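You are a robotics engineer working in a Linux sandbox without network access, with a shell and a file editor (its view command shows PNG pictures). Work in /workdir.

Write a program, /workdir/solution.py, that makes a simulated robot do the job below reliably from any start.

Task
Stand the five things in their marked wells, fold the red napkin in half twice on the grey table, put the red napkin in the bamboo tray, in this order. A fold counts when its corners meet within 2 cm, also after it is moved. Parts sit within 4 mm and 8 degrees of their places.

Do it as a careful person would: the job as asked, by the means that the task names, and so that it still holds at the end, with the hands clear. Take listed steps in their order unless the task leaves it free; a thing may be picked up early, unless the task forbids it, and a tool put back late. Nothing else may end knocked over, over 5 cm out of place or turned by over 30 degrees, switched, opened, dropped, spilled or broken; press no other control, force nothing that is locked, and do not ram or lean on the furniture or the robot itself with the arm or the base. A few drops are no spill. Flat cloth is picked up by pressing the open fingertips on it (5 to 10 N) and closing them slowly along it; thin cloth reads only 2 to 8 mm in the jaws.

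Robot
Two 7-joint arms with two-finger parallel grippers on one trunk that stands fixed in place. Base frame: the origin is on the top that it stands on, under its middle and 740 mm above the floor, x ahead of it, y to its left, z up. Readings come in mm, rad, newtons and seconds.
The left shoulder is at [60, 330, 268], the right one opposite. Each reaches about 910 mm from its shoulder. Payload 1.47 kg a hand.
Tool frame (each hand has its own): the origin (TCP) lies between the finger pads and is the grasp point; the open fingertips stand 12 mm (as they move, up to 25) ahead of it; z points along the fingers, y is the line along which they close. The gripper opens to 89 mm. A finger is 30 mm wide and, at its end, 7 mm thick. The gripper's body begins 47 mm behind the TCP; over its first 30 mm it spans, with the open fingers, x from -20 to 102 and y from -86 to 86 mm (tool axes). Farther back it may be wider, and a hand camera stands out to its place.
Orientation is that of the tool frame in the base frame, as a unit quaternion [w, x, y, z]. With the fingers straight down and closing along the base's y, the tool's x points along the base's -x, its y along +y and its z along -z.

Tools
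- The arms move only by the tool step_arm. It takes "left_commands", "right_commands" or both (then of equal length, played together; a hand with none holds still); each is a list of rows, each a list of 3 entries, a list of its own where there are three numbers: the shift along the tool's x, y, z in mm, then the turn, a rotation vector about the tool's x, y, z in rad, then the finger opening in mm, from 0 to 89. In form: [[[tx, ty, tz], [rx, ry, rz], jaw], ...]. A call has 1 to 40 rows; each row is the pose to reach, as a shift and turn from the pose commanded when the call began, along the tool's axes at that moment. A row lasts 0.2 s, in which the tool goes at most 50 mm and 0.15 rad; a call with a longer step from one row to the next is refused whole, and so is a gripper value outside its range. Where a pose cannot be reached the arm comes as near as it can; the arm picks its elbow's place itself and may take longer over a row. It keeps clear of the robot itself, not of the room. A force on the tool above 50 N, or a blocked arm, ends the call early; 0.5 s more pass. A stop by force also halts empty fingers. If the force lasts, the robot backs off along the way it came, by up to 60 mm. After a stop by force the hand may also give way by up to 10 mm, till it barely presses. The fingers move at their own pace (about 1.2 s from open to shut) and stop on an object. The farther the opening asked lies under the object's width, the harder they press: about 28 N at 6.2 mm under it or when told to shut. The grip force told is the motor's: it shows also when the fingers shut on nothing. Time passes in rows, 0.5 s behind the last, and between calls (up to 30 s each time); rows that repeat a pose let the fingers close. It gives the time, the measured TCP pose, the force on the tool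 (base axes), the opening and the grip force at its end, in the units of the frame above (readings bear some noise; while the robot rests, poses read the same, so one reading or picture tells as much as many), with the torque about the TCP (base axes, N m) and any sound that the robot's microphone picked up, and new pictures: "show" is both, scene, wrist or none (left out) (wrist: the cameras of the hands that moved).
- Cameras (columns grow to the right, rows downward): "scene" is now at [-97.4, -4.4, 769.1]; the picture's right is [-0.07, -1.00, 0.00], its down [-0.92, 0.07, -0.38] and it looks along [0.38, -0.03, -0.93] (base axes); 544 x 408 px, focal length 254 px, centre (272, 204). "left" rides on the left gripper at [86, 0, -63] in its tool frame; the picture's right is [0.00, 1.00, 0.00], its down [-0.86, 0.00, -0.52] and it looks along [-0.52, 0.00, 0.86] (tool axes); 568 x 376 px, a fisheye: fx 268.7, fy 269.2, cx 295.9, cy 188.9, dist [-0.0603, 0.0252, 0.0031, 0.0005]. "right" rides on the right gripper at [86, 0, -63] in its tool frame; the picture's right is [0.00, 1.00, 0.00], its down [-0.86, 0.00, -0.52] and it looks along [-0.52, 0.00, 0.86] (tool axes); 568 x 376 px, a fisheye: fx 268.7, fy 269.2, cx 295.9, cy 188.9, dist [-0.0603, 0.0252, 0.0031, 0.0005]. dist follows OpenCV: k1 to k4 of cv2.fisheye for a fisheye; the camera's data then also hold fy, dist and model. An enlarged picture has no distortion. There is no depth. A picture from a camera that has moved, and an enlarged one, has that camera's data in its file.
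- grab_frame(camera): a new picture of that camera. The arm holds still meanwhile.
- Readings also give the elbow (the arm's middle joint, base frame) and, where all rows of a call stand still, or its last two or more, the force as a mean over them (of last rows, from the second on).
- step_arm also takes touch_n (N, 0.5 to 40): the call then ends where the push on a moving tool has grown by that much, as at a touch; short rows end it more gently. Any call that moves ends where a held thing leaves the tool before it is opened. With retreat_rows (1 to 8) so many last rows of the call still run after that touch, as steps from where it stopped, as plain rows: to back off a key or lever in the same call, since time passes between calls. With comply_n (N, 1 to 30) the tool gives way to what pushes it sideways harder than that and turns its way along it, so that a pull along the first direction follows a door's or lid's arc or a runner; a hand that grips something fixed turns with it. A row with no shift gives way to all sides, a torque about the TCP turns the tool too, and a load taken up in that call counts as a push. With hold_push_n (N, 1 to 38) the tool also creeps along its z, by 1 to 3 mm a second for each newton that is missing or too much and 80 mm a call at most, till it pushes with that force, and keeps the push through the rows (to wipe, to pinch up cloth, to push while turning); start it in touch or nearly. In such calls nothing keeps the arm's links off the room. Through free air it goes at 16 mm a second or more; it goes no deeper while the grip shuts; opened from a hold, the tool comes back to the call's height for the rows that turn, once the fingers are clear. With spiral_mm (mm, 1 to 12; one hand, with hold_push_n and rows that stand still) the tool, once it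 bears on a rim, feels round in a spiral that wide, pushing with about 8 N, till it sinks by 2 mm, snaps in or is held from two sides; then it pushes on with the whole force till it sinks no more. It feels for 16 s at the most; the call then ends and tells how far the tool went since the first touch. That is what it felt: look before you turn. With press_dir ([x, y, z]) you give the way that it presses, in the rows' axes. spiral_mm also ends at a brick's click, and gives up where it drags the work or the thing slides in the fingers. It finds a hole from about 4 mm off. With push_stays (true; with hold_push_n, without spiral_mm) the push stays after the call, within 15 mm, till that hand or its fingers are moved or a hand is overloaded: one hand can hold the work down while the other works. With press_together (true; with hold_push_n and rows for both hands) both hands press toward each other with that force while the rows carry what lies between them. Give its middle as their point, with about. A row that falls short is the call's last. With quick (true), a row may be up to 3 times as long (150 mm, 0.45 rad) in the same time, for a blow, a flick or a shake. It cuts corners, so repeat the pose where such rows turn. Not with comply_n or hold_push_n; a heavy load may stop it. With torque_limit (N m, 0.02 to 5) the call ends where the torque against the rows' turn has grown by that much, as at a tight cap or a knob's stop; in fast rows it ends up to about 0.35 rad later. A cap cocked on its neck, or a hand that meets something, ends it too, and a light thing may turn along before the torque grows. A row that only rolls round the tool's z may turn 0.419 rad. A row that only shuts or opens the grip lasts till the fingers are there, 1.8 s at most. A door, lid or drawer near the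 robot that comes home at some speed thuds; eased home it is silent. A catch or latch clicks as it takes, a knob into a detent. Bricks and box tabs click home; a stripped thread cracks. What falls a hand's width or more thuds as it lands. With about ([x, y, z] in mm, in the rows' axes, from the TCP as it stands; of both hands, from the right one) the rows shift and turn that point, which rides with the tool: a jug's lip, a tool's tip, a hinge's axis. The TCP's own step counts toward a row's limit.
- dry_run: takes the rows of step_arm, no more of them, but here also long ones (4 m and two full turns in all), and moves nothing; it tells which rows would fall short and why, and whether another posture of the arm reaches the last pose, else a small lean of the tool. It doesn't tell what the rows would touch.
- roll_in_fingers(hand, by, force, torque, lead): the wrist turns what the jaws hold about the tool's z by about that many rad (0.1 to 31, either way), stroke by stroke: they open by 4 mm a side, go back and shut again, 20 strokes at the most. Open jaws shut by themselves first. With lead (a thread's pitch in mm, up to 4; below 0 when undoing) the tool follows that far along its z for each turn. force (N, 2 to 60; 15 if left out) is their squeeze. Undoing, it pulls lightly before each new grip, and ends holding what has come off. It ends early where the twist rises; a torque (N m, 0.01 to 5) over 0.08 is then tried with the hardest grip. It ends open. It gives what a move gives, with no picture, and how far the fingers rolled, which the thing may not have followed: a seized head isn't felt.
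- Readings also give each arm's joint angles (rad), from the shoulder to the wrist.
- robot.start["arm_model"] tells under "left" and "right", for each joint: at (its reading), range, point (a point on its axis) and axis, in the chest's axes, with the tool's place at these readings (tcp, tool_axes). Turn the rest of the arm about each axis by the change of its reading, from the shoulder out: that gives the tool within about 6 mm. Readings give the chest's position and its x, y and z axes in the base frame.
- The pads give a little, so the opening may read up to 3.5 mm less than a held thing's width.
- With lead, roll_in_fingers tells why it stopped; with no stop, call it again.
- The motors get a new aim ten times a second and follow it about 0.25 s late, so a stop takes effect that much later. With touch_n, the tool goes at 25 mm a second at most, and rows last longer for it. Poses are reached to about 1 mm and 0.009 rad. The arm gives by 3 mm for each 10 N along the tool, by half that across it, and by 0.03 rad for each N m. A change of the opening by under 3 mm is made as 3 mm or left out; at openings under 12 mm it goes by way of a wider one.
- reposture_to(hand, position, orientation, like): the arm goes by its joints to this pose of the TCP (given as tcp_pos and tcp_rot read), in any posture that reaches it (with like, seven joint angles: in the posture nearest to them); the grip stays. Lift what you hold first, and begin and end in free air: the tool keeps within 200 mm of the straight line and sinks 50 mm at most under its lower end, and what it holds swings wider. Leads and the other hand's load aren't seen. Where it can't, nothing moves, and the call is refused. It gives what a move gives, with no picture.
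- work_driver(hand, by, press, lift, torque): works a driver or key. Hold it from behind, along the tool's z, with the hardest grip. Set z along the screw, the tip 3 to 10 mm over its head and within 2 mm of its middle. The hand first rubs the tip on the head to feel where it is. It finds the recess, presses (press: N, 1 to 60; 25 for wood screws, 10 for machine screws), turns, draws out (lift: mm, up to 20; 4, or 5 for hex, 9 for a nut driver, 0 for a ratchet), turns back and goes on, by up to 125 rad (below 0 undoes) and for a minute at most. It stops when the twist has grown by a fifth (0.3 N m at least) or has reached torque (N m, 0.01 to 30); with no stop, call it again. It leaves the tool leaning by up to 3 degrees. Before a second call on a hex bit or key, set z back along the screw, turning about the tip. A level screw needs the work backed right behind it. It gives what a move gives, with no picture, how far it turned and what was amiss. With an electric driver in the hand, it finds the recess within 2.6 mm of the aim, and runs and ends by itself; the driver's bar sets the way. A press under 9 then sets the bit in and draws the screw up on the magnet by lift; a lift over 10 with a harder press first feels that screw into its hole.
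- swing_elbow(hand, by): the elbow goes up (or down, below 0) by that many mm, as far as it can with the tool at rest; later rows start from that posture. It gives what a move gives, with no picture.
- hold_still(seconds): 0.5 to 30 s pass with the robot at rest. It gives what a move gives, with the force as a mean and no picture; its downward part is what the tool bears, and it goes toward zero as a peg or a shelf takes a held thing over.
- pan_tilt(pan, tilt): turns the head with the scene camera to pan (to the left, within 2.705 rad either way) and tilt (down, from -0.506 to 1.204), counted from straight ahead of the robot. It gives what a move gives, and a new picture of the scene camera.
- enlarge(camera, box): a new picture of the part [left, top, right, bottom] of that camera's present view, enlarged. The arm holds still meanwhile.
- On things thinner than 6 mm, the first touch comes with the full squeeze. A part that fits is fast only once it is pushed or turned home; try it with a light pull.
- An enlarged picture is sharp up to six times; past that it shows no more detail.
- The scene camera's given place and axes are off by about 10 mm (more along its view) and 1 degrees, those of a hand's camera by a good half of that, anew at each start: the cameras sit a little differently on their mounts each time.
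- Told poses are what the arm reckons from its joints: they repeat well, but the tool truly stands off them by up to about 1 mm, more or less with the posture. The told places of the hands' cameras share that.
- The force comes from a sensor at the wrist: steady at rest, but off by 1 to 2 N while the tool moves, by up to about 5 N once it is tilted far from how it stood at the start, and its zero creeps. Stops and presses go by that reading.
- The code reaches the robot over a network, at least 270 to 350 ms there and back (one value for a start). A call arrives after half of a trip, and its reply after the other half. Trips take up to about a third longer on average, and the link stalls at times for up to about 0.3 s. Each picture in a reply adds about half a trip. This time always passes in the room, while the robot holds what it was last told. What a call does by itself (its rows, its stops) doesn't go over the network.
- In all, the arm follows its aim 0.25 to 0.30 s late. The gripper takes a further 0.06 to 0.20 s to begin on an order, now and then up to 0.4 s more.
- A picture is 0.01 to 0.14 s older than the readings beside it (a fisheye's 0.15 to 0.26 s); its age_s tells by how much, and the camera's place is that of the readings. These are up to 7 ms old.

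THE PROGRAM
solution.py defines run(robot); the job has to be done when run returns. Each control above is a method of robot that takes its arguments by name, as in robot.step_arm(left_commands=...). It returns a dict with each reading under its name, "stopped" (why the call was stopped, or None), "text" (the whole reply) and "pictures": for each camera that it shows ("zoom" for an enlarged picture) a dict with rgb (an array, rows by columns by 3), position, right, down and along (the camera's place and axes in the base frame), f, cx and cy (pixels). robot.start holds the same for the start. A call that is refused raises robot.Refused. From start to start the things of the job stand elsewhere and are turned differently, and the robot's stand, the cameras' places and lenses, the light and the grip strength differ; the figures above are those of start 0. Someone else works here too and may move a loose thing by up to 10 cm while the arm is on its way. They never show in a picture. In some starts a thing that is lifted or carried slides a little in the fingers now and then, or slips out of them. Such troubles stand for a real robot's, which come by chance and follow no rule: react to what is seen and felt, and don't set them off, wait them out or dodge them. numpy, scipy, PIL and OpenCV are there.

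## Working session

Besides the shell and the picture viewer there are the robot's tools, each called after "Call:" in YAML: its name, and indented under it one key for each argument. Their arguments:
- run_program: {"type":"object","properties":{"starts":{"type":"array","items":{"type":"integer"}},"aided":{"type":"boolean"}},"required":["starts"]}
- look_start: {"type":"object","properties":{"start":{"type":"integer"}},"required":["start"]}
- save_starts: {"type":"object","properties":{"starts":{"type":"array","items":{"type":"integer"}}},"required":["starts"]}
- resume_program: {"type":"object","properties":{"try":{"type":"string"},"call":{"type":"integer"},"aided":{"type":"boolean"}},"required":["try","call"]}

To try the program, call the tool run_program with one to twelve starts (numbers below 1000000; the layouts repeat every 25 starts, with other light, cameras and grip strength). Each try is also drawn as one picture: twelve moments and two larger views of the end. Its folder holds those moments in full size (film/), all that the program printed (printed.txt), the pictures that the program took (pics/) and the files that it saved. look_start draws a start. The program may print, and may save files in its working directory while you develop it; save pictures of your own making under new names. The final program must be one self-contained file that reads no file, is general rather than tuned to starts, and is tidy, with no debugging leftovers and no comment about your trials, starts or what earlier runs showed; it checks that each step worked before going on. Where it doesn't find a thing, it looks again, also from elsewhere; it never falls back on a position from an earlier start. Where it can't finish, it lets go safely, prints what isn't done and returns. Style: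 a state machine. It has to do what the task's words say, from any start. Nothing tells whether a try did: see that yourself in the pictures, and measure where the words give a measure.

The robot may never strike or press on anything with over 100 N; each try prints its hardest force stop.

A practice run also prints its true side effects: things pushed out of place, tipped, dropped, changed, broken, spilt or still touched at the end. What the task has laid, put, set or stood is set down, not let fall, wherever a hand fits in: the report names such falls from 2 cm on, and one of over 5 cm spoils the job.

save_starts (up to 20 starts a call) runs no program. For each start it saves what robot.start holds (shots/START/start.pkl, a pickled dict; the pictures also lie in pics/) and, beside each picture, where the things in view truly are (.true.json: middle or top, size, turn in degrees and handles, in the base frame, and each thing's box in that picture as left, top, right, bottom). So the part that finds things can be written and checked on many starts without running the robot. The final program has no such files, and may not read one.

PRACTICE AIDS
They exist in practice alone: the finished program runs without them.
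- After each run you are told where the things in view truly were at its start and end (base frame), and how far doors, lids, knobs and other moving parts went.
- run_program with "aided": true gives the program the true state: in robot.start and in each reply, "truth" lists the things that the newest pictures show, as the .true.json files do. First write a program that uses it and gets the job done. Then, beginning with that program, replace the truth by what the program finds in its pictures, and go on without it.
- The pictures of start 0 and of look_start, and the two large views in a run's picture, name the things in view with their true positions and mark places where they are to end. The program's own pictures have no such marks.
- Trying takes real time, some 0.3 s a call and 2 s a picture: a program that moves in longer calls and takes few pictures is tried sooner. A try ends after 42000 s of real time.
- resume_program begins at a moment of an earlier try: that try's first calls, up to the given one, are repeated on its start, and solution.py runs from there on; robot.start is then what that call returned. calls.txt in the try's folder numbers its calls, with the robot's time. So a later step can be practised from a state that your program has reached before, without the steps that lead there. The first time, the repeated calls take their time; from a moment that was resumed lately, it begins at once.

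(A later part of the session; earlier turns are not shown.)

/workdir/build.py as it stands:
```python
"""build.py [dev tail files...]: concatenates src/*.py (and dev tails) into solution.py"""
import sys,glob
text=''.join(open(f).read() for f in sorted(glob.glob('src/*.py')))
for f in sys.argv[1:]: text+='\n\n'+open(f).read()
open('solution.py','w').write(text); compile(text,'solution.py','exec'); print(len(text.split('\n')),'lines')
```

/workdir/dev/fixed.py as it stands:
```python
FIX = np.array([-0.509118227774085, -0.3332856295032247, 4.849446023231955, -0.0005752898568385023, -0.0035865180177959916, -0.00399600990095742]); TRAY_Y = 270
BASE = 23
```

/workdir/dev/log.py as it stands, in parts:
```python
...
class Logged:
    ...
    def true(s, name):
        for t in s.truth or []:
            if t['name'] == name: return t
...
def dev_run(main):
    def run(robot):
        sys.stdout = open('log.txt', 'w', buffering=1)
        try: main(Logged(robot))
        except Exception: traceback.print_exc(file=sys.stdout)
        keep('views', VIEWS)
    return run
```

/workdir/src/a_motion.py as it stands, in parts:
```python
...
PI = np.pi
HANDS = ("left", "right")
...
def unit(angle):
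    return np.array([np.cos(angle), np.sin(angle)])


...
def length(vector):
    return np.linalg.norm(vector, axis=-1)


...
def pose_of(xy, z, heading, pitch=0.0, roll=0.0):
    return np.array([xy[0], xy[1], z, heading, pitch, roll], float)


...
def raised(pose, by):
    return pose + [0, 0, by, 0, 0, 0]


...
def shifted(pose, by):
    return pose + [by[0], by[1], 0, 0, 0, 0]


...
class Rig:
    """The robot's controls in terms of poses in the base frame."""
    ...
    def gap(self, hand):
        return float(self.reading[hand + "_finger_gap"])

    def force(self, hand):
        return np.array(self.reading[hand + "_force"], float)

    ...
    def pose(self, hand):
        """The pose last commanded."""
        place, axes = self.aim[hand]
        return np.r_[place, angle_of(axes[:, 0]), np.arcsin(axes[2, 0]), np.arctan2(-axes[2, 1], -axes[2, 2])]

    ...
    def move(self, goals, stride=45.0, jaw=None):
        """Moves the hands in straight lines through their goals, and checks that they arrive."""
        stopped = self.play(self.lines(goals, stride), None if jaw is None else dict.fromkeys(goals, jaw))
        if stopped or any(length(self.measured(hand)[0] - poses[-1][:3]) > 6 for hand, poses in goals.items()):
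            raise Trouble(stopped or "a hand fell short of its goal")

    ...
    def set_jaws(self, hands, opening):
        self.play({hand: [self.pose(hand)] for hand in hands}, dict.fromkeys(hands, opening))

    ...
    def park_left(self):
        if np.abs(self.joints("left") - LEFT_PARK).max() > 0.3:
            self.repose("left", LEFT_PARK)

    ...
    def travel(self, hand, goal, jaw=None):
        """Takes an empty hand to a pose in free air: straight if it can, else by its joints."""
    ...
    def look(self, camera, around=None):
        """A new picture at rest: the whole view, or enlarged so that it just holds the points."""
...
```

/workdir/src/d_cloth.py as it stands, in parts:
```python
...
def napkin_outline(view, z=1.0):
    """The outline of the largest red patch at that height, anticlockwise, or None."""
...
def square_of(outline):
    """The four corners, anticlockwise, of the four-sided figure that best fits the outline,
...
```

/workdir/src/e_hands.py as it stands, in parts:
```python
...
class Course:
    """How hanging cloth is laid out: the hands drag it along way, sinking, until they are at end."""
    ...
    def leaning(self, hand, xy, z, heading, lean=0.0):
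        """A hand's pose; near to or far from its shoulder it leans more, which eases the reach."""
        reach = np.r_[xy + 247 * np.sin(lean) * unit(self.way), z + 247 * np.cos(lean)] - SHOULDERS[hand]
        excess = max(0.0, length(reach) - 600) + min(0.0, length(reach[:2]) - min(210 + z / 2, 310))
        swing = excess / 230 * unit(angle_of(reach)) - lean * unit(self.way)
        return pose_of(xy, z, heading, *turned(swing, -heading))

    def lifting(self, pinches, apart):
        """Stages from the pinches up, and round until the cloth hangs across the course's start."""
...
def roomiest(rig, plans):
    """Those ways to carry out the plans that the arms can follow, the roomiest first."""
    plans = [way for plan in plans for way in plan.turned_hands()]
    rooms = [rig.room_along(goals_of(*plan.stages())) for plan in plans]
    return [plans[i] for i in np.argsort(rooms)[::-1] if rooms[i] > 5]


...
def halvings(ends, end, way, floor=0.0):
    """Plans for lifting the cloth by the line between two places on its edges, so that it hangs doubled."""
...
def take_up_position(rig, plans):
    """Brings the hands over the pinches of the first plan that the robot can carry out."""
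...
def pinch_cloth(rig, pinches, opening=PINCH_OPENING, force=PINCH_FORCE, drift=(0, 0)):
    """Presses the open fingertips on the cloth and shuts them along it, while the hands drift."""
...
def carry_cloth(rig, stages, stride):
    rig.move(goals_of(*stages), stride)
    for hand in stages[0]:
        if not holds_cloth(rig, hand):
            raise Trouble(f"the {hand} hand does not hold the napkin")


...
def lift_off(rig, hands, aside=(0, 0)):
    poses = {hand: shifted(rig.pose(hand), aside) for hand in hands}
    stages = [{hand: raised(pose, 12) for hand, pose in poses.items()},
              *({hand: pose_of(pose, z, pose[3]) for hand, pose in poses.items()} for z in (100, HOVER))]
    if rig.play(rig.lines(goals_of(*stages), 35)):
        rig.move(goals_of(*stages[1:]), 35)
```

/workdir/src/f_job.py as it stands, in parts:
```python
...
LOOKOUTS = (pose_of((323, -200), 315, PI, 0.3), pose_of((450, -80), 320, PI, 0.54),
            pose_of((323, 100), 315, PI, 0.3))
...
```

View /workdir/pics/m.png

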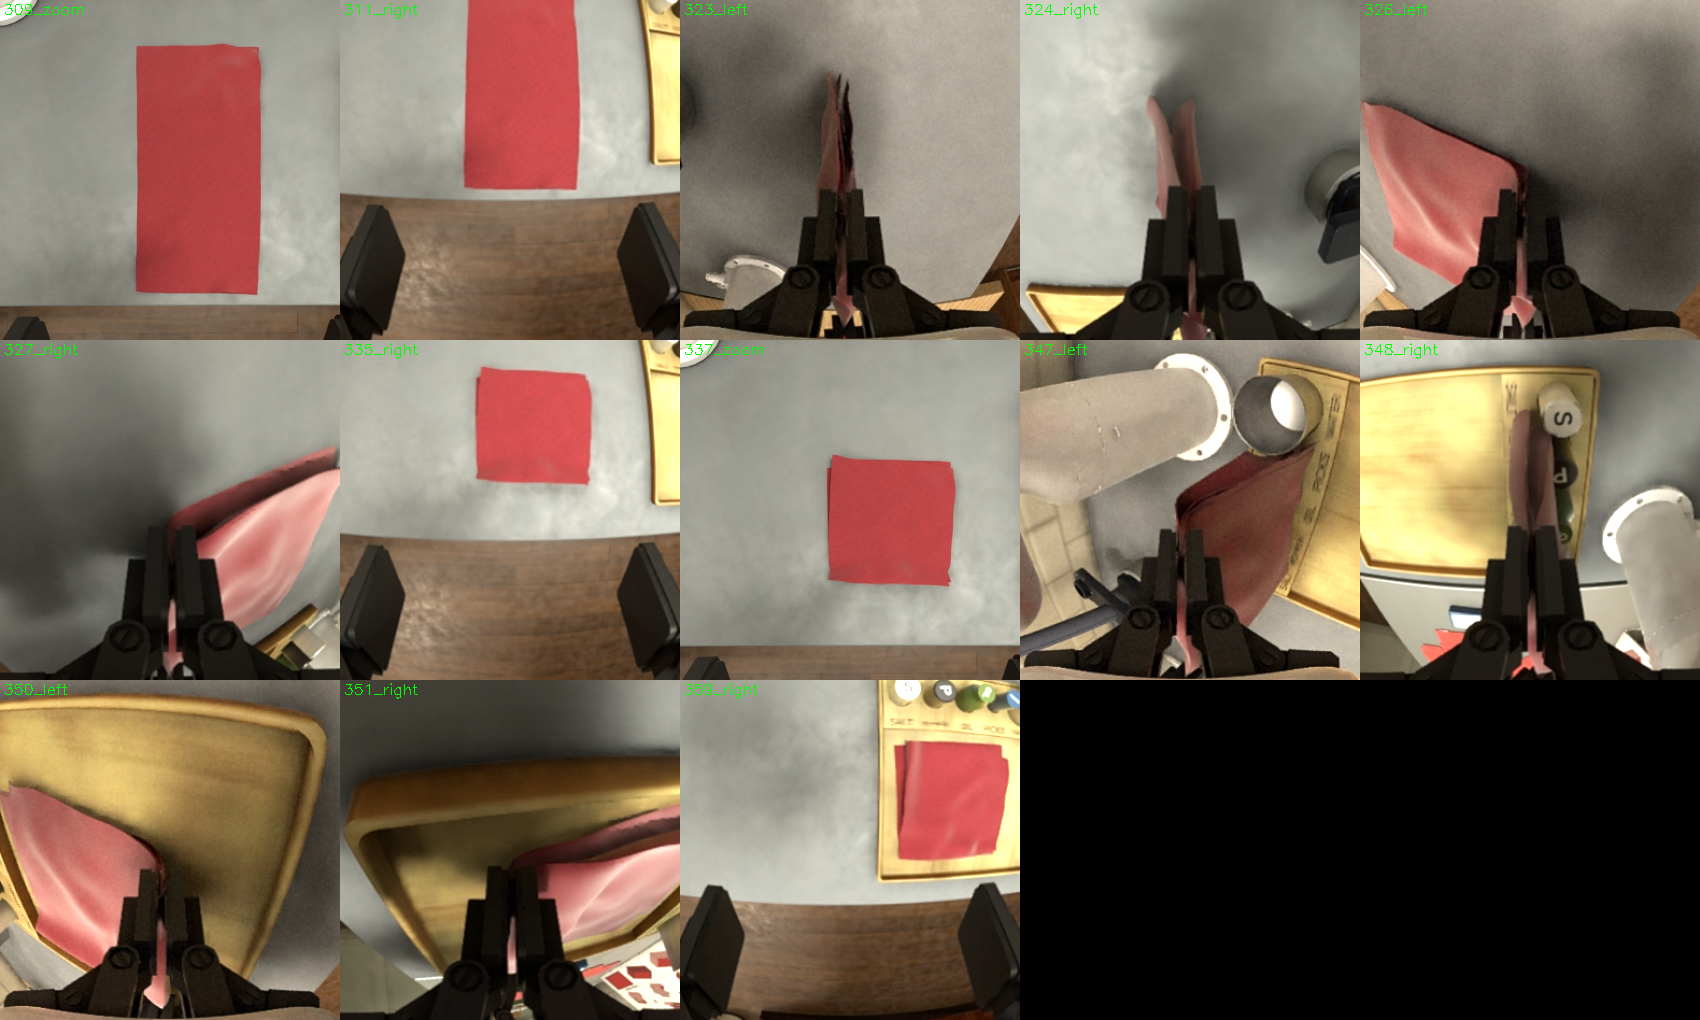

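```bash
cd /workdir && cat > dev/q.py <<'EOF'
import json
def pop_queue():
    lines = open('/workdir/dev/queue.txt').read().strip().split('\n')
    open('/workdir/dev/queue.txt', 'w').write('\n'.join(lines[1:]) + '\n')
    print('PARAMS', lines[0]); return eval('dict(' + lines[0] + ')')
def corners_now(rig, what):
    rig.robot.grab_frame(camera='scene'); t = rig.robot.true('red napkin'); c = np.array(t['own_corners'])
    print('  ', what, c.astype(int).tolist(), 'top', t['top_z'], 'max', length(c[:, None] - c).max().round(), 'gaps', [rig.gap(h) for h in HANDS], 'Fy', [rig.force(h)[1] for h in HANDS], 'call', rig.robot.n); return c
def laying2(course, hanging, drag):
    drop = course.drop; run = drop + drag
    return [{hand: course.leaning(hand, pose[:2] + ahead * unit(course.way), course.floor + z, pose[3], course.lean * ahead / run) for hand, pose in hanging.items()}
            for ahead, z in ((0, drop + 48), (drag * 0.45, drop + 24), (drag + 25, drop - 5), (run - 25, 55), (run, 37))]
def handle(rig, plans, opening, force=7, aside=22, drift=(0, 0), slack=0, drag=45, first=None, up=0, release=26, **_):
    plan = take_up_position(rig, roomiest(rig, plans))
    if first:
        pinch_cloth(rig, {first: plan.pinches[first]}, opening, force, drift)
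        if up: rig.move({first: [raised(rig.pose(first), up)]})
        corners_now(rig, 'first')
        pinch_cloth(rig, {h: p for h, p in plan.pinches.items() if h != first}, opening, force, drift)
    else: pinch_cloth(rig, plan.pinches, opening, force, drift)
    corners_now(rig, 'pinched')
    course = replace(plan.course, end=plan.course.end + (45 - drag) * unit(plan.course.way))
    stages = course.lifting({h: shifted(p, drift) for h, p in plan.pinches.items()}, plan.apart - slack); carry_cloth(rig, stages, 25)
    rig.robot.grab_frame(camera='left'); corners_now(rig, 'hanging')
    carry_cloth(rig, laying2(course, stages[-1], drag), 25)
    rig.set_jaws(HANDS, release); lift_off(rig, HANDS, aside * unit(plan.course.way))
    rig.robot.grab_frame(camera='left'); corners_now(rig, 'LAID')
def main(robot):
    P = pop_queue()
    rig = Rig(robot); rig.fix['right'] = FIX; rig.tag = 'nap'
    o = napkin_outline(rig.look('right')); q = square_of(o)[0]
    if P['what'] == 'fold':
        i = length(q - np.roll(q, -1, 0)).argmax(); q = np.roll(q, -i, 0)
        handle(rig, halvings(np.array([q[:2].mean(0), q[2:].mean(0)]) + (P.get('bias', 0), 0), (410, -50), 0), **P)
    else:
        i = (q + np.roll(q, -1, 0))[:, 0].argmax(); q = np.roll(q, -i, 0)
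        handle(rig, halvings(q[:2] - (P.get('inside', 8), 0), (414, TRAY_Y - 24), 0, 5.0), **P)
run = dev_run(main)
EOF
python3 build.py dev/log.py dev/fixed.py dev/q.py
cat > dev/queue.txt <<'EOF'
what='move', opening=40, force=8, drift=(-27,0), aside=6, drag=28
what='move', opening=40, force=16, drift=(-27,0), aside=6, drag=28, slack=3
what='fold', opening=52, force=16, slack=5
what='fold', opening=46, force=8, first='right', up=15, slack=2
EOF
```

```text
1431 lines
```

Call:
resume_program:
  try: "031_start0"
  call: 287
  aided: true

```text
start 0: the program ran to its end; ended at 573 s after 18 calls; force stops 0; side effects: none; picture: runs/032_start0/film.png
truly, at the start (base frame, mm): salt shaker middle [89.0, -233.0, 32.0], turned -155.0 degrees; pepper shaker middle [356.0, -372.0, 32.0], turned -31.0 degrees; oil cruet middle [430.0, -299.0, 38.0], turned -31.0 degrees; toothpick case middle [225.0, -190.0, 36.0], turned 85.0 degrees; water cup middle [337.0, -213.0, 36.0], turned -119.0 degrees; red napkin middle [321.0, -45.0, 18.0], its own corners [[302.0, -93.0, 1.0], [224.0, -34.0, 17.0], [289.0, 75.0, 1.0], [430.0, -140.0, 3.0]], 32% lying open; grey table top [153.0, -15.0, 0.0], turned -90.0 degrees; taste tray top [341.0, 270.0, 5.0], turned 90.0 degrees; hand grip middle [285.0, -560.0, 6.0], turned 90.0 degrees; bamboo tray middle [301.0, 270.0, 10.0], turned 90.0 degrees; seed catcher middle [285.0, -655.0, 10.0], turned 90.0 degrees; cap nut middle [195.0, -555.0, 9.0], turned -90.0 degrees
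truly, at the end (base frame, mm): salt shaker middle [188.0, 170.0, 37.0], turned 92.0 degrees; pepper shaker middle [188.0, 216.0, 37.0], turned 9.0 degrees; oil cruet middle [187.0, 265.0, 43.0], turned -28.0 degrees; toothpick case middle [188.0, 309.0, 41.0], turned 60.0 degrees; water cup middle [188.0, 360.0, 41.0], turned -108.0 degrees; red napkin middle [338.0, 250.0, 8.0], its own corners [[254.0, 326.0, 6.0], [253.0, 324.0, 7.0], [272.0, 336.0, 8.0], [259.0, 317.0, 6.0]], 27% lying open; grey table top [153.0, -15.0, 0.0], turned -90.0 degrees; taste tray top [340.0, 270.0, 5.0], turned 90.0 degrees; bamboo tray middle [300.0, 270.0, 10.0], turned 90.0 degrees; sea salt tin middle [301.0, 525.0, 9.0], turned 176.0 degrees; red mailer left inner wall middle [345.0, 624.0, 2.0], turned to 0.0 degrees (shut 90.0, open 0.0); red mailer left wall top middle [345.0, 657.0, 2.0], turned to 0.0 degrees (shut 90.0, open 0.0); red mailer left outer wall middle [345.0, 691.0, 2.0], turned to -0.0 degrees (shut 90.0, open 0.0); red mailer left front ear middle [426.0, 702.0, 2.0], turned to -0.0 degrees (shut 90.0, open 0.0)
truly, parts that move: red mailer left inner wall turns from 90 (shut) to 0 (open) degrees: 0 at the start, 0 to 0 on the way, 0 at the end; red mailer left wall top turns from 90 (shut) to 0 (open) degrees: 0 at the start, 0 to 0 on the way, 0 at the end; red mailer left outer wall turns from 90 (shut) to 0 (open) degrees: -0 at the start, -0 to -0 on the way, -0 at the end; red mailer left front ear turns from 90 (shut) to 0 (open) degrees: -0 at the start, -0 to -0 on the way, -0 at the end; red mailer left back ear turns from 90 (shut) to 0 (open) degrees: 0 at the start, 0 to 0 on the way, 0 at the end; red mailer front wall turns from 90 (shut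) to 0 (open) degrees: 0 at the start, 0 to 0 on the way, 0 at the end
```

Call:
resume_program:
  try: "031_start0"
  call: 287
  aided: true

```text
start 0: the program ran to its end; ended at 575 s after 18 calls; force stops 0; side effects: none; picture: runs/033_start0/film.png
truly, at the start (base frame, mm): salt shaker middle [89.0, -233.0, 32.0], turned -155.0 degrees; pepper shaker middle [356.0, -372.0, 32.0], turned -31.0 degrees; oil cruet middle [430.0, -299.0, 38.0], turned -31.0 degrees; toothpick case middle [225.0, -190.0, 36.0], turned 85.0 degrees; water cup middle [337.0, -213.0, 36.0], turned -119.0 degrees; red napkin middle [321.0, -45.0, 18.0], its own corners [[302.0, -93.0, 1.0], [224.0, -34.0, 17.0], [289.0, 75.0, 1.0], [430.0, -140.0, 3.0]], 32% lying open; grey table top [153.0, -15.0, 0.0], turned -90.0 degrees; taste tray top [341.0, 270.0, 5.0], turned 90.0 degrees; hand grip middle [285.0, -560.0, 6.0], turned 90.0 degrees; bamboo tray middle [301.0, 270.0, 10.0], turned 90.0 degrees; seed catcher middle [285.0, -655.0, 10.0], turned 90.0 degrees; cap nut middle [195.0, -555.0, 9.0], turned -90.0 degrees
truly, at the end (base frame, mm): salt shaker middle [188.0, 170.0, 37.0], turned 92.0 degrees; pepper shaker middle [188.0, 216.0, 37.0], turned 9.0 degrees; oil cruet middle [187.0, 265.0, 43.0], turned -28.0 degrees; toothpick case middle [188.0, 309.0, 41.0], turned 60.0 degrees; water cup middle [188.0, 360.0, 41.0], turned -108.0 degrees; red napkin middle [343.0, 247.0, 9.0], its own corners [[258.0, 322.0, 6.0], [255.0, 317.0, 6.0], [273.0, 331.0, 7.0], [261.0, 310.0, 6.0]], 26% lying open; grey table top [153.0, -15.0, 0.0], turned -90.0 degrees; taste tray top [340.0, 270.0, 5.0], turned 90.0 degrees; bamboo tray middle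 [300.0, 270.0, 10.0], turned 90.0 degrees; sea salt tin middle [301.0, 525.0, 9.0], turned 176.0 degrees; red mailer left inner wall middle [345.0, 624.0, 2.0], turned to 0.0 degrees (shut 90.0, open 0.0); red mailer left wall top middle [345.0, 657.0, 2.0], turned to 0.0 degrees (shut 90.0, open 0.0); red mailer left outer wall middle [345.0, 691.0, 2.0], turned to -0.0 degrees (shut 90.0, open 0.0); red mailer left front ear middle [426.0, 702.0, 2.0], turned to -0.0 degrees (shut 90.0, open 0.0)
truly, parts that move: red mailer left inner wall turns from 90 (shut) to 0 (open) degrees: 0 at the start, 0 to 0 on the way, 0 at the end; red mailer left wall top turns from 90 (shut) to 0 (open) degrees: 0 at the start, 0 to 0 on the way, 0 at the end; red mailer left outer wall turns from 90 (shut) to 0 (open) degrees: -0 at the start, -0 to -0 on the way, -0 at the end; red mailer left front ear turns from 90 (shut) to 0 (open) degrees: -0 at the start, -0 to -0 on the way, -0 at the end; red mailer left back ear turns from 90 (shut) to 0 (open) degrees: 0 at the start, 0 to 0 on the way, 0 at the end; red mailer front wall turns from 90 (shut) to 0 (open) degrees: 0 at the start, 0 to 0 on the way, 0 at the end
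```

Call:
resume_program:
  try: "027_start0"
  call: 261
  aided: true

```text
start 0: the program ran to its end; ended at 517 s after 19 calls; force stops 0; side effects: none; picture: runs/034_start0/film.png
truly, at the start (base frame, mm): salt shaker middle [89.0, -233.0, 32.0], turned -155.0 degrees; pepper shaker middle [356.0, -372.0, 32.0], turned -31.0 degrees; oil cruet middle [430.0, -299.0, 38.0], turned -31.0 degrees; toothpick case middle [225.0, -190.0, 36.0], turned 85.0 degrees; water cup middle [337.0, -213.0, 36.0], turned -119.0 degrees; red napkin middle [321.0, -45.0, 18.0], its own corners [[302.0, -93.0, 1.0], [224.0, -34.0, 17.0], [289.0, 75.0, 1.0], [430.0, -140.0, 3.0]], 32% lying open; grey table top [153.0, -15.0, 0.0], turned -90.0 degrees; taste tray top [341.0, 270.0, 5.0], turned 90.0 degrees; hand grip middle [285.0, -560.0, 6.0], turned 90.0 degrees; bamboo tray middle [301.0, 270.0, 10.0], turned 90.0 degrees; seed catcher middle [285.0, -655.0, 10.0], turned 90.0 degrees; cap nut middle [195.0, -555.0, 9.0], turned -90.0 degrees
truly, at the end (base frame, mm): salt shaker middle [188.0, 170.0, 37.0], turned 92.0 degrees; pepper shaker middle [188.0, 216.0, 37.0], turned 9.0 degrees; oil cruet middle [187.0, 265.0, 43.0], turned -28.0 degrees; toothpick case middle [188.0, 309.0, 41.0], turned 60.0 degrees; water cup middle [188.0, 360.0, 41.0], turned -108.0 degrees; red napkin middle [328.0, -45.0, 6.0], its own corners [[230.0, 16.0, 1.0], [258.0, 38.0, 1.0], [257.0, 36.0, 2.0], [265.0, 31.0, 1.0]], 26% lying open; grey table top [153.0, -15.0, 0.0], turned -90.0 degrees; taste tray top [340.0, 270.0, 5.0], turned 90.0 degrees; bamboo tray middle [300.0, 270.0, 10.0], turned 90.0 degrees
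truly, parts that move: red mailer left inner wall turns from 90 (shut) to 0 (open) degrees: 0 at the start, 0 to 0 on the way, 0 at the end; red mailer left wall top turns from 90 (shut) to 0 (open) degrees: 0 at the start, 0 to 0 on the way, 0 at the end; red mailer left outer wall turns from 90 (shut) to 0 (open) degrees: -0 at the start, -0 to -0 on the way, -0 at the end; red mailer left front ear turns from 90 (shut) to 0 (open) degrees: -0 at the start, -0 to -0 on the way, -0 at the end; red mailer left back ear turns from 90 (shut) to 0 (open) degrees: 0 at the start, 0 to 0 on the way, 0 at the end; red mailer front wall turns from 90 (shut) to 0 (open) degrees: 0 at the start, 0 to 0 on the way, 0 at the end
```

Call:
resume_program:
  try: "027_start0"
  call: 261
  aided: true

```text
start 0: the program ran to its end; ended at 525 s after 24 calls; force stops 0; side effects: none; picture: runs/035_start0/film.png
truly, at the start (base frame, mm): salt shaker middle [89.0, -233.0, 32.0], turned -155.0 degrees; pepper shaker middle [356.0, -372.0, 32.0], turned -31.0 degrees; oil cruet middle [430.0, -299.0, 38.0], turned -31.0 degrees; toothpick case middle [225.0, -190.0, 36.0], turned 85.0 degrees; water cup middle [337.0, -213.0, 36.0], turned -119.0 degrees; red napkin middle [321.0, -45.0, 18.0], its own corners [[302.0, -93.0, 1.0], [224.0, -34.0, 17.0], [289.0, 75.0, 1.0], [430.0, -140.0, 3.0]], 32% lying open; grey table top [153.0, -15.0, 0.0], turned -90.0 degrees; taste tray top [341.0, 270.0, 5.0], turned 90.0 degrees; hand grip middle [285.0, -560.0, 6.0], turned 90.0 degrees; bamboo tray middle [301.0, 270.0, 10.0], turned 90.0 degrees; seed catcher middle [285.0, -655.0, 10.0], turned 90.0 degrees; cap nut middle [195.0, -555.0, 9.0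], turned -90.0 degrees
truly, at the end (base frame, mm): salt shaker middle [188.0, 170.0, 37.0], turned 92.0 degrees; pepper shaker middle [188.0, 216.0, 37.0], turned 9.0 degrees; oil cruet middle [187.0, 265.0, 43.0], turned -28.0 degrees; toothpick case middle [188.0, 309.0, 41.0], turned 60.0 degrees; water cup middle [188.0, 360.0, 41.0], turned -108.0 degrees; red napkin middle [330.0, -45.0, 3.0], its own corners [[248.0, 34.0, 1.0], [249.0, 35.0, 1.0], [252.0, 32.0, 3.0], [264.0, 32.0, 1.0]], 25% lying open; grey table top [153.0, -15.0, 0.0], turned -90.0 degrees; taste tray top [340.0, 270.0, 5.0], turned 90.0 degrees; bamboo tray middle [300.0, 270.0, 10.0], turned 90.0 degrees
truly, parts that move: red mailer left inner wall turns from 90 (shut) to 0 (open) degrees: 0 at the start, 0 to 0 on the way, 0 at the end; red mailer left wall top turns from 90 (shut) to 0 (open) degrees: 0 at the start, 0 to 0 on the way, 0 at the end; red mailer left outer wall turns from 90 (shut) to 0 (open) degrees: -0 at the start, -0 to -0 on the way, -0 at the end; red mailer left front ear turns from 90 (shut) to 0 (open) degrees: -0 at the start, -0 to -0 on the way, -0 at the end; red mailer left back ear turns from 90 (shut) to 0 (open) degrees: 0 at the start, 0 to 0 on the way, 0 at the end; red mailer front wall turns from 90 (shut) to 0 (open) degrees: 0 at the start, 0 to 0 on the way, 0 at the end
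```

```bash
cd /workdir; for r in 032 033 034 035; do cut -c1-200 runs/${r}_start0/log.txt; done
```

```text
PARAMS what='move', opening=40, force=8, drift=(-27,0), aside=6, drag=28
   pinched [[237, 42, 1], [236, 44, 1], [254, 51, 3], [251, 38, 1]] top 29.0 max 19.0 gaps [4.0, 4.8] Fy [np.float64(-0.8), np.float64(-0.1)] call 10
   hanging [[227, 336, 30], [223, 333, 32], [207, 340, 58], [223, 324, 30]] top 194.0 max 36.0 gaps [4.0, 4.8] Fy [np.float64(-0.4), np.float64(0.1)] call 13
   LAID [[254, 326, 6], [253, 324, 7], [272, 336, 8], [259, 317, 6]] top 24.0 max 23.0 gaps [26.0, 26.0] Fy [np.float64(-0.7), np.float64(0.1)] call 18
PARAMS what='move', opening=40, force=16, drift=(-27,0), aside=6, drag=28, slack=3
   pinched [[236, 43, 1], [235, 44, 1], [252, 49, 4], [250, 39, 1]] top 23.0 max 18.0 gaps [4.0, 2.8] Fy [np.float64(-1.1), np.float64(0.3)] call 10
   hanging [[217, 334, 29], [215, 330, 30], [218, 346, 58], [216, 321, 30]] top 194.0 max 38.0 gaps [4.0, 2.8] Fy [np.float64(-0.6), np.float64(0.2)] call 13
   LAID [[258, 322, 6], [255, 317, 6], [273, 331, 7], [261, 310, 6]] top 31.0 max 24.0 gaps [26.0, 25.6] Fy [np.float64(-0.7), np.float64(0.0)] call 18
PARAMS what='fold', opening=52, force=16, slack=5
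   pinched [[454, 33, 1], [170, 25, 1], [174, 22, 2], [449, 29, 2]] top 31.0 max 284.0 gaps [2.0, 2.0] Fy [np.float64(-2.0), np.float64(1.1)] call 11
   hanging [[224, 9, 5], [209, 29, 27], [192, 27, 32], [240, 25, 32]] top 190.0 max 48.0 gaps [2.0, 2.0] Fy [np.float64(0.2), np.float64(-0.8)] call 14
   LAID [[230, 16, 1], [258, 38, 1], [257, 36, 2], [265, 31, 1]] top 29.0 max 38.0 gaps [26.0, 25.6] Fy [np.float64(-1.0), np.float64(0.2)] call 19
PARAMS what='fold', opening=46, force=8, first='right', up=15, slack=2
   first [[477, 2, 1], [157, 6, 1], [160, 3, 2], [474, -2, 2]] top 43.0 max 320.0 gaps [32.0, 4.0] Fy [np.float64(-0.5), np.float64(0.3)] call 12
   pinched [[460, 11, 1], [171, 17, 1], [174, 14, 2], [452, 10, 2]] top 42.0 max 289.0 gaps [4.4, 4.0] Fy [np.float64(-0.8), np.float64(0.3)] call 16
   hanging [[227, 27, 20], [222, 28, 21], [210, 28, 27], [227, 24, 28]] top 191.0 max 18.0 gaps [4.0, 4.0] Fy [np.float64(-0.8), np.float64(0.0)] call 19
   LAID [[248, 34, 1], [249, 35, 1], [252, 32, 3], [264, 32, 1]] top 19.0 max 16.0 gaps [26.0, 26.0] Fy [np.float64(-1.0), np.float64(0.0)] call 24
```

```bash
cd /workdir && python3 - <<'EOF'
s=open('dev/q.py').read()
s=s.replace("""    o = napkin_outline(rig.look('right')); q = square_of(o)[0]
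""","""    if P['what'] == 'lay':
        hanging = {h: rig.pose(h) for h in HANDS}; hanging = {h: pose_of(p, p[2], PI / 2 * np.sign(p[3])) for h, p in hanging.items()}
        course = Course(np.zeros(2), 0, 150, PI / 2, P['lean'])
        stages = [{h: course.leaning(h, p[:2] + (ahead, 0), z, p[3], P['lean'] * share) for h, p in hanging.items()} for ahead, z, share in P['path']]
        print('   last', stages[-1]); carry_cloth(rig, stages, 25); rig.robot.grab_frame(camera='left'); corners_now(rig, 'in hand')
        rig.set_jaws(HANDS, 26); lift_off(rig, HANDS, (P.get('aside', 22), 0)); rig.robot.grab_frame(camera='left'); corners_now(rig, 'LAID'); return
    rig.park_left(); rig.travel('right', LOOKOUTS[1], 89)
    o = napkin_outline(rig.look('right')); q = square_of(o)[0]
""")
s=s.replace("[rig.force(h)[1] for h in HANDS]","[float(rig.force(h)[1]) for h in HANDS]")
open('dev/q.py','w').write(s)
EOF
python3 build.py dev/log.py dev/fixed.py dev/q.py
cat > dev/queue.txt <<'EOF'
what='lay', lean=0.85, path=((20,174,0.1),(70,145,0.35),(165,62,0.9),(195,42,1)), aside=10
what='lay', lean=0.5, path=((20,174,0.1),(70,145,0.35),(150,60,0.9),(175,37,1),(210,33,1))
what='move', opening=40, force=8, drift=(-22,0), aside=6, drag=28
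EOF
```

```text
1438 lines
```

Call:
resume_program:
  try: "035_start0"
  call: 280
  aided: true

```text
start 0: the program ran to its end; ended at 527 s after 7 calls; force stops 0; side effects: none; picture: runs/036_start0/film.png
truly, at the start (base frame, mm): salt shaker middle [89.0, -233.0, 32.0], turned -155.0 degrees; pepper shaker middle [356.0, -372.0, 32.0], turned -31.0 degrees; oil cruet middle [430.0, -299.0, 38.0], turned -31.0 degrees; toothpick case middle [225.0, -190.0, 36.0], turned 85.0 degrees; water cup middle [337.0, -213.0, 36.0], turned -119.0 degrees; red napkin middle [321.0, -45.0, 18.0], its own corners [[302.0, -93.0, 1.0], [224.0, -34.0, 17.0], [289.0, 75.0, 1.0], [430.0, -140.0, 3.0]], 32% lying open; grey table top [153.0, -15.0, 0.0], turned -90.0 degrees; taste tray top [341.0, 270.0, 5.0], turned 90.0 degrees; hand grip middle [285.0, -560.0, 6.0], turned 90.0 degrees; bamboo tray middle [301.0, 270.0, 10.0], turned 90.0 degrees; seed catcher middle [285.0, -655.0, 10.0], turned 90.0 degrees; cap nut middle [195.0, -555.0, 9.0], turned -90.0 degrees
truly, at the end (base frame, mm): salt shaker middle [188.0, 170.0, 37.0], turned 92.0 degrees; pepper shaker middle [188.0, 216.0, 37.0], turned 9.0 degrees; oil cruet middle [187.0, 265.0, 43.0], turned -28.0 degrees; toothpick case middle [188.0, 309.0, 41.0], turned 60.0 degrees; water cup middle [188.0, 360.0, 41.0], turned -108.0 degrees; red napkin middle [308.0, -75.0, 5.0], its own corners [[208.0, -34.0, 1.0], [211.0, -40.0, 3.0], [215.0, -31.0, 9.0], [273.0, -29.0, 2.0]], 26% lying open; grey table top [153.0, -15.0, 0.0], turned -90.0 degrees; taste tray top [340.0, 270.0, 5.0], turned 90.0 degrees; bamboo tray middle [300.0, 270.0, 10.0], turned 90.0 degrees
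truly, parts that move: red mailer left inner wall turns from 90 (shut) to 0 (open) degrees: 0 at the start, 0 to 0 on the way, 0 at the end; red mailer left wall top turns from 90 (shut) to 0 (open) degrees: 0 at the start, 0 to 0 on the way, 0 at the end; red mailer left outer wall turns from 90 (shut) to 0 (open) degrees: -0 at the start, -0 to -0 on the way, -0 at the end; red mailer left front ear turns from 90 (shut) to 0 (open) degrees: -0 at the start, -0 to -0 on the way, -0 at the end; red mailer left back ear turns from 90 (shut) to 0 (open) degrees: 0 at the start, 0 to 0 on the way, 0 at the end; red mailer front wall turns from 90 (shut) to 0 (open) degrees: 0 at the start, 0 to 0 on the way, 0 at the end
```

Call:
resume_program:
  try: "035_start0"
  call: 280
  aided: true

```text
start 0: the program ran to its end; ended at 526 s after 7 calls; force stops 0; side effects: none; picture: runs/037_start0/film.png
truly, at the start (base frame, mm): salt shaker middle [89.0, -233.0, 32.0], turned -155.0 degrees; pepper shaker middle [356.0, -372.0, 32.0], turned -31.0 degrees; oil cruet middle [430.0, -299.0, 38.0], turned -31.0 degrees; toothpick case middle [225.0, -190.0, 36.0], turned 85.0 degrees; water cup middle [337.0, -213.0, 36.0], turned -119.0 degrees; red napkin middle [321.0, -45.0, 18.0], its own corners [[302.0, -93.0, 1.0], [224.0, -34.0, 17.0], [289.0, 75.0, 1.0], [430.0, -140.0, 3.0]], 32% lying open; grey table top [153.0, -15.0, 0.0], turned -90.0 degrees; taste tray top [341.0, 270.0, 5.0], turned 90.0 degrees; hand grip middle [285.0, -560.0, 6.0], turned 90.0 degrees; bamboo tray middle [301.0, 270.0, 10.0], turned 90.0 degrees; seed catcher middle [285.0, -655.0, 10.0], turned 90.0 degrees; cap nut middle [195.0, -555.0, 9.0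], turned -90.0 degrees
truly, at the end (base frame, mm): salt shaker middle [188.0, 170.0, 37.0], turned 92.0 degrees; pepper shaker middle [188.0, 216.0, 37.0], turned 9.0 degrees; oil cruet middle [187.0, 265.0, 43.0], turned -28.0 degrees; toothpick case middle [188.0, 309.0, 41.0], turned 60.0 degrees; water cup middle [188.0, 360.0, 41.0], turned -108.0 degrees; red napkin middle [327.0, -72.0, 5.0], its own corners [[226.0, -30.0, 2.0], [229.0, -27.0, 7.0], [233.0, -22.0, 12.0], [293.0, -26.0, 2.0]], 26% lying open; grey table top [153.0, -15.0, 0.0], turned -90.0 degrees; taste tray top [340.0, 270.0, 5.0], turned 90.0 degrees; bamboo tray middle [300.0, 270.0, 10.0], turned 90.0 degrees
```

Call:
resume_program:
  try: "035_start0"
  call: 285
  aided: true

```text
start 0: the program ran to its end; ended at 580 s after 21 calls; force stops 0; side effects: none; picture: runs/038_start0/film.png
truly, at the start (base frame, mm): salt shaker middle [89.0, -233.0, 32.0], turned -155.0 degrees; pepper shaker middle [356.0, -372.0, 32.0], turned -31.0 degrees; oil cruet middle [430.0, -299.0, 38.0], turned -31.0 degrees; toothpick case middle [225.0, -190.0, 36.0], turned 85.0 degrees; water cup middle [337.0, -213.0, 36.0], turned -119.0 degrees; red napkin middle [321.0, -45.0, 18.0], its own corners [[302.0, -93.0, 1.0], [224.0, -34.0, 17.0], [289.0, 75.0, 1.0], [430.0, -140.0, 3.0]], 32% lying open; grey table top [153.0, -15.0, 0.0], turned -90.0 degrees; taste tray top [341.0, 270.0, 5.0], turned 90.0 degrees; hand grip middle [285.0, -560.0, 6.0], turned 90.0 degrees; bamboo tray middle [301.0, 270.0, 10.0], turned 90.0 degrees; seed catcher middle [285.0, -655.0, 10.0], turned 90.0 degrees; cap nut middle [195.0, -555.0, 9.0], turned -90.0 degrees
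truly, at the end (base frame, mm): salt shaker middle [188.0, 170.0, 37.0], turned 92.0 degrees; pepper shaker middle [188.0, 216.0, 37.0], turned 9.0 degrees; oil cruet middle [187.0, 265.0, 43.0], turned -28.0 degrees; toothpick case middle [188.0, 309.0, 41.0], turned 60.0 degrees; water cup middle [188.0, 360.0, 41.0], turned -108.0 degrees; red napkin middle [336.0, 246.0, 8.0], its own corners [[253.0, 324.0, 6.0], [252.0, 320.0, 7.0], [255.0, 318.0, 8.0], [261.0, 320.0, 6.0]], 25% lying open; grey table top [153.0, -15.0, 0.0], turned -90.0 degrees; taste tray top [340.0, 270.0, 5.0], turned 90.0 degrees; bamboo tray middle [300.0, 270.0, 10.0], turned 90.0 degrees; sea salt tin middle [301.0, 525.0, 9.0], turned 176.0 degrees; red mailer left inner wall middle [345.0, 624.0, 2.0], turned to 0.0 degrees (shut 90.0, open 0.0); red mailer left wall top middle [345.0, 657.0, 2.0], turned to 0.0 degrees (shut 90.0, open 0.0); red mailer left outer wall middle [345.0, 691.0, 2.0], turned to -0.0 degrees (shut 90.0, open 0.0); red mailer left front ear middle [426.0, 702.0, 2.0], turned to -0.0 degrees (shut 90.0, open 0.0)
truly, parts that move: red mailer left inner wall turns from 90 (shut) to 0 (open) degrees: 0 at the start, 0 to 0 on the way, 0 at the end; red mailer left front ear turns from 90 (shut) to 0 (open) degrees: -0 at the start, -0 to -0 on the way, -0 at the end; red mailer left lid wing turns from 90 (shut) to 0 (open) degrees: 0 at the start, 0 to 0 on the way, 0 at the end; red mailer back wall turns from 90 (shut) to 0 (open) degrees: -0 at the start, -0 to -0 on the way, -0 at the end; red mailer lid turns from 90 (shut) to 0 (open) degrees: -0 at the start, -0 to -0 on the way, -0 at the end; red mailer tuck flap turns from 90 (shut) to 0 (open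) degrees: -0 at the start, -0 to -0 on the way, -0 at the end; red mailer left wall top turns from 90 (shut) to 0 (open) degrees: 0 at the start, 0 to 0 on the way, 0 at the end; red mailer left outer wall turns from 90 (shut) to 0 (open) degrees: -0 at the start, -0 to -0 on the way, -0 at the end
```

```bash
cd /workdir; for r in 036 037 038; do cut -c1-200 runs/${r}_start0/log.txt; done
```

```text
PARAMS what='lay', lean=0.85, path=((20,174,0.1),(70,145,0.35),(165,62,0.9),(195,42,1)), aside=10
   last {'left': array([410.4 ,  14.9 ,  42.  ,   1.57,  -0.05,   0.76]), 'right': array([ 410.2 , -114.5 ,   42.  ,   -1.57,   -0.  ,   -0.85])}
   in hand [[208, -34, 1], [211, -40, 3], [215, -29, 9], [273, -29, 2]] top 35.0 max 65.0 gaps [4.4, 4.4] Fy [-0.2, 0.6] call 3
   LAID [[208, -34, 1], [211, -40, 3], [215, -31, 9], [273, -29, 2]] top 23.0 max 65.0 gaps [25.6, 25.6] Fy [-0.7, 0.2] call 7
PARAMS what='lay', lean=0.5, path=((20,174,0.1),(70,145,0.35),(150,60,0.9),(175,37,1),(210,33,1))
   last {'left': array([425.4 ,  14.9 ,  33.  ,   1.57,  -0.  ,   0.5 ]), 'right': array([ 425.2 , -114.5 ,   33.  ,   -1.57,   -0.  ,   -0.5 ])}
   in hand [[226, -29, 2], [229, -27, 7], [234, -21, 12], [293, -26, 2]] top 22.0 max 67.0 gaps [4.8, 4.4] Fy [-0.7, 0.1] call 3
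   LAID [[226, -30, 2], [229, -27, 7], [233, -22, 12], [293, -26, 2]] top 21.0 max 67.0 gaps [25.6, 25.6] Fy [-0.6, -0.2] call 7
PARAMS what='move', opening=40, force=8, drift=(-22,0), aside=6, drag=28
   pinched [[234, 34, 1], [235, 35, 1], [239, 32, 3], [249, 33, 1]] top 26.0 max 15.0 gaps [4.4, 3.2] Fy [-1.0, 0.2] call 13
   hanging [[225, 334, 28], [209, 329, 29], [204, 332, 39], [224, 326, 30]] top 195.0 max 24.0 gaps [4.4, 3.2] Fy [-0.4, -0.1] call 16
   LAID [[253, 324, 6], [252, 320, 7], [255, 318, 8], [261, 320, 6]] top 22.0 max 9.0 gaps [26.0, 26.0] Fy [-0.5, -0.1] call 21
```

```bash
cd /workdir && cut -c1-330 runs/036_start0/calls.log | head; ls runs/036_start0/pics | tail -5; tail -12 runs/036_start0/calls.txt | cut -c1-160; python3 - <<'EOF'
import cv2,numpy as np,glob
fs=sorted(glob.glob('runs/036_start0/pics/*.png'))[-7:]+sorted(glob.glob('runs/038_start0/pics/*.png'))[-2:-1]
t=[cv2.putText(cv2.resize(cv2.imread(f),(426,300),interpolation=cv2.INTER_AREA),f[5:8]+f[-14:-4],(3,14),0,0.5,(0,255,0),1) for f in fs]
cv2.imwrite('pics/m.png',np.vstack([np.hstack(t[:4]),np.hstack(t[4:8])]))
EOF
```

```text
1 step_arm {'left_commands': 13, 'right_commands': 13} real 42 t=519.2 |l [410.0, 14.8, 42.4] F[-0.3, -0.2, -0.2] gap 4.4 gf 0.1 |r [410.7, -115.5, 41.8] F[-0.2, 0.6, -0.4] gap 4.4 gf 1.0 None
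2 grab_frame {'camera': 'left'} real 47
3 grab_frame {'camera': 'scene'} real 53
4 step_arm {'left_commands': 1, 'right_commands': 1} real 69 t=521.7 |l [410.1, 15.0, 42.3] F[-0.6, 0.1, 0.0] gap 25.6 gf 0.0 |r [410.0, -115.8, 41.9] F[0.1, 0.2, -0.1] gap 25.6 gf 0.1 None
5 step_arm {'left_commands': 10, 'right_commands': 10} real 87 t=525.3 |l [420.2, 14.7, 170.4] F[0.2, -0.7, -0.3] gap 25.6 gf 0.0 |r [420.5, -115.5, 169.2] F[0.0, 0.2, 0.0] gap 25.6 gf 0.1 None
6 grab_frame {'camera': 'left'} real 90
7 grab_frame {'camera': 'scene'} real 92
333_scene.png
336_left.json
336_left.png
337_scene.json
337_scene.png
276 510.5 s step_arm
277 510.8 s grab_frame
278 514.6 s step_arm
279 515.0 s grab_frame
280 515.5 s grab_frame
281 519.2 s step_arm
282 519.5 s grab_frame
283 520.0 s grab_frame
284 521.7 s step_arm
285 525.3 s step_arm
286 525.7 s grab_frame
287 526.2 s grab_frameTraceback (most recent call last):
  File "<stdin>", line 4, in <module>
    return _nx.concatenate(arrs, 0, dtype=dtype, casting=casting)
           ~~~~~~~~~~~~~~~^^^^^^^^^^^^^^^^^^^^^^^^^^^^^^^^^^^^^^^
ValueError: all the input array dimensions except for the concatenation axis must match exactly, but along dimension 1, the array at index 0 has size 1704 and the array at index 1 has size 852
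```

View /workdir/pics/m.png

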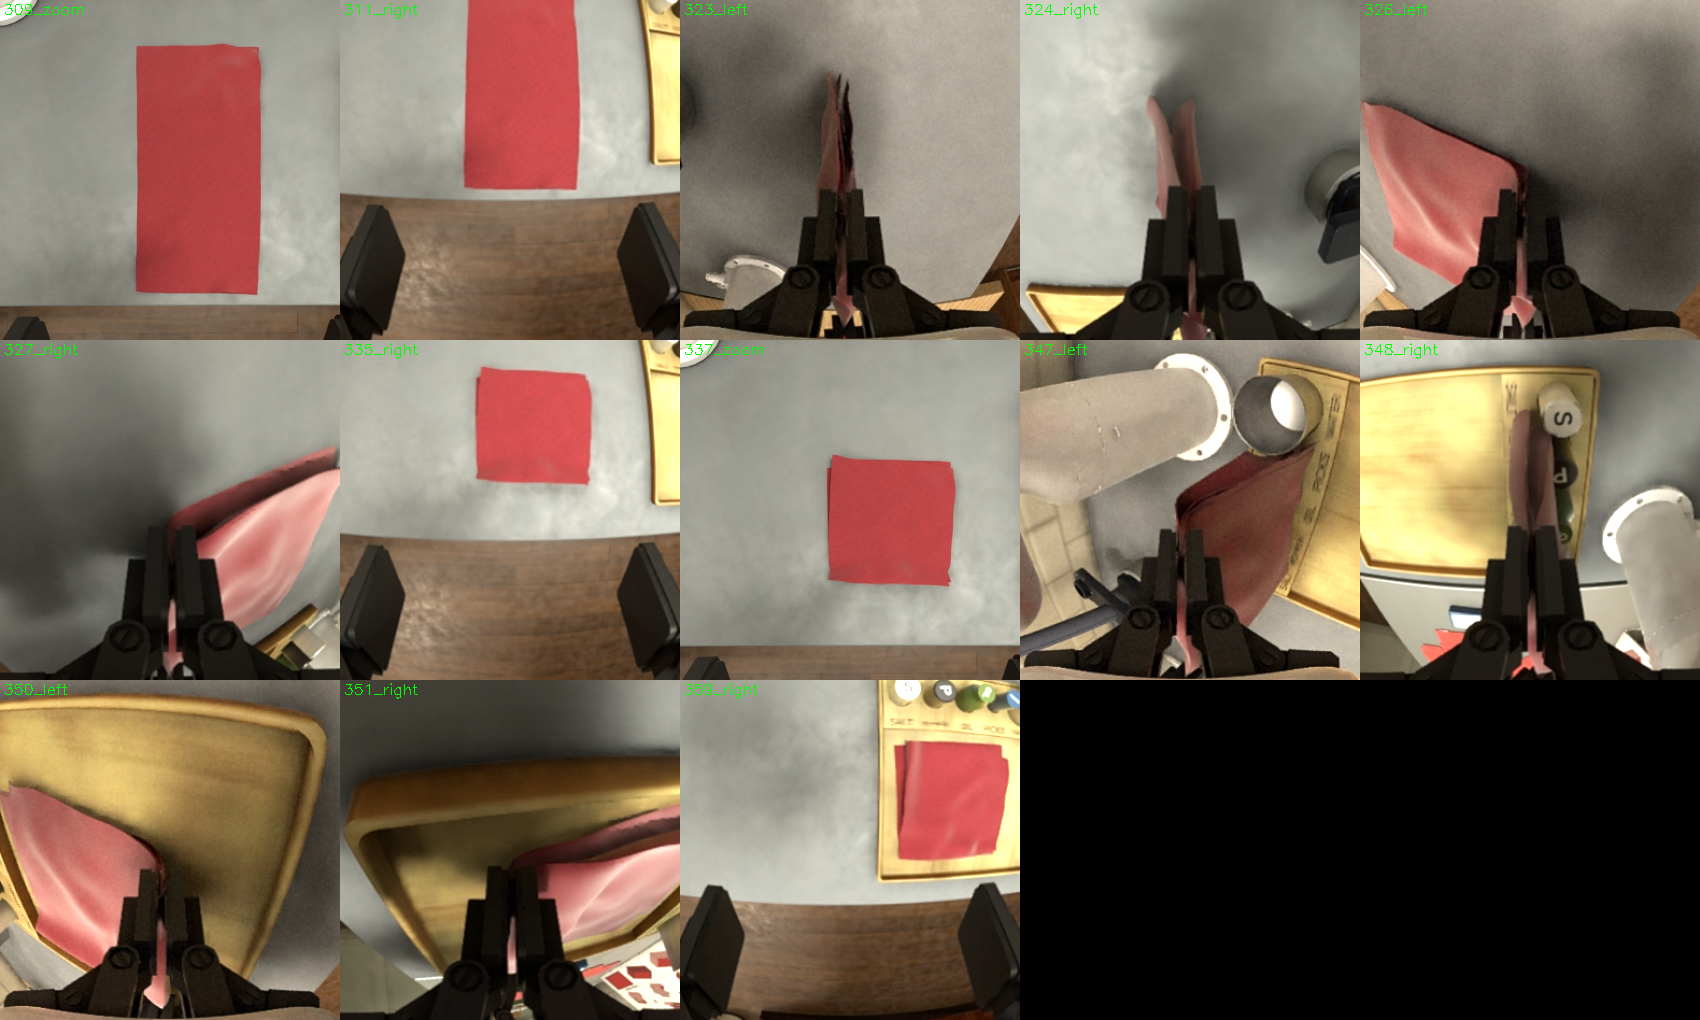

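```bash
cd /workdir && sed -i "s/        hanging = {h: rig.pose(h) for h in HANDS}; hanging/        rig.jaw = dict.fromkeys(HANDS, 0.0); hanging = {h: rig.pose(h) for h in HANDS}; hanging/" dev/q.py && python3 build.py dev/log.py dev/fixed.py dev/q.py
cat > dev/queue.txt <<'EOF'
what='lay', lean=0.85, path=((20,174,0.1),(70,145,0.35),(165,62,0.9),(195,42,1)), aside=10
what='lay', lean=0.5, path=((20,174,0.1),(70,145,0.35),(150,60,0.9),(175,37,1),(210,33,1))
EOF
```

```text
1438 lines
```

Call:
resume_program:
  try: "035_start0"
  call: 280
  aided: true

```text
start 0: the program ran to its end; ended at 526 s after 7 calls; force stops 0; side effects: none; picture: runs/039_start0/film.png
truly, at the start (base frame, mm): salt shaker middle [89.0, -233.0, 32.0], turned -155.0 degrees; pepper shaker middle [356.0, -372.0, 32.0], turned -31.0 degrees; oil cruet middle [430.0, -299.0, 38.0], turned -31.0 degrees; toothpick case middle [225.0, -190.0, 36.0], turned 85.0 degrees; water cup middle [337.0, -213.0, 36.0], turned -119.0 degrees; red napkin middle [321.0, -45.0, 18.0], its own corners [[302.0, -93.0, 1.0], [224.0, -34.0, 17.0], [289.0, 75.0, 1.0], [430.0, -140.0, 3.0]], 32% lying open; grey table top [153.0, -15.0, 0.0], turned -90.0 degrees; taste tray top [341.0, 270.0, 5.0], turned 90.0 degrees; hand grip middle [285.0, -560.0, 6.0], turned 90.0 degrees; bamboo tray middle [301.0, 270.0, 10.0], turned 90.0 degrees; seed catcher middle [285.0, -655.0, 10.0], turned 90.0 degrees; cap nut middle [195.0, -555.0, 9.0], turned -90.0 degrees
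truly, at the end (base frame, mm): salt shaker middle [188.0, 170.0, 37.0], turned 92.0 degrees; pepper shaker middle [188.0, 216.0, 37.0], turned 9.0 degrees; oil cruet middle [187.0, 265.0, 43.0], turned -28.0 degrees; toothpick case middle [188.0, 309.0, 41.0], turned 60.0 degrees; water cup middle [188.0, 360.0, 41.0], turned -108.0 degrees; red napkin middle [326.0, -44.0, 3.0], its own corners [[245.0, 35.0, 1.0], [246.0, 36.0, 1.0], [249.0, 33.0, 3.0], [262.0, 31.0, 1.0]], 26% lying open; grey table top [153.0, -15.0, 0.0], turned -90.0 degrees; taste tray top [340.0, 270.0, 5.0], turned 90.0 degrees; bamboo tray middle [300.0, 270.0, 10.0], turned 90.0 degrees
```

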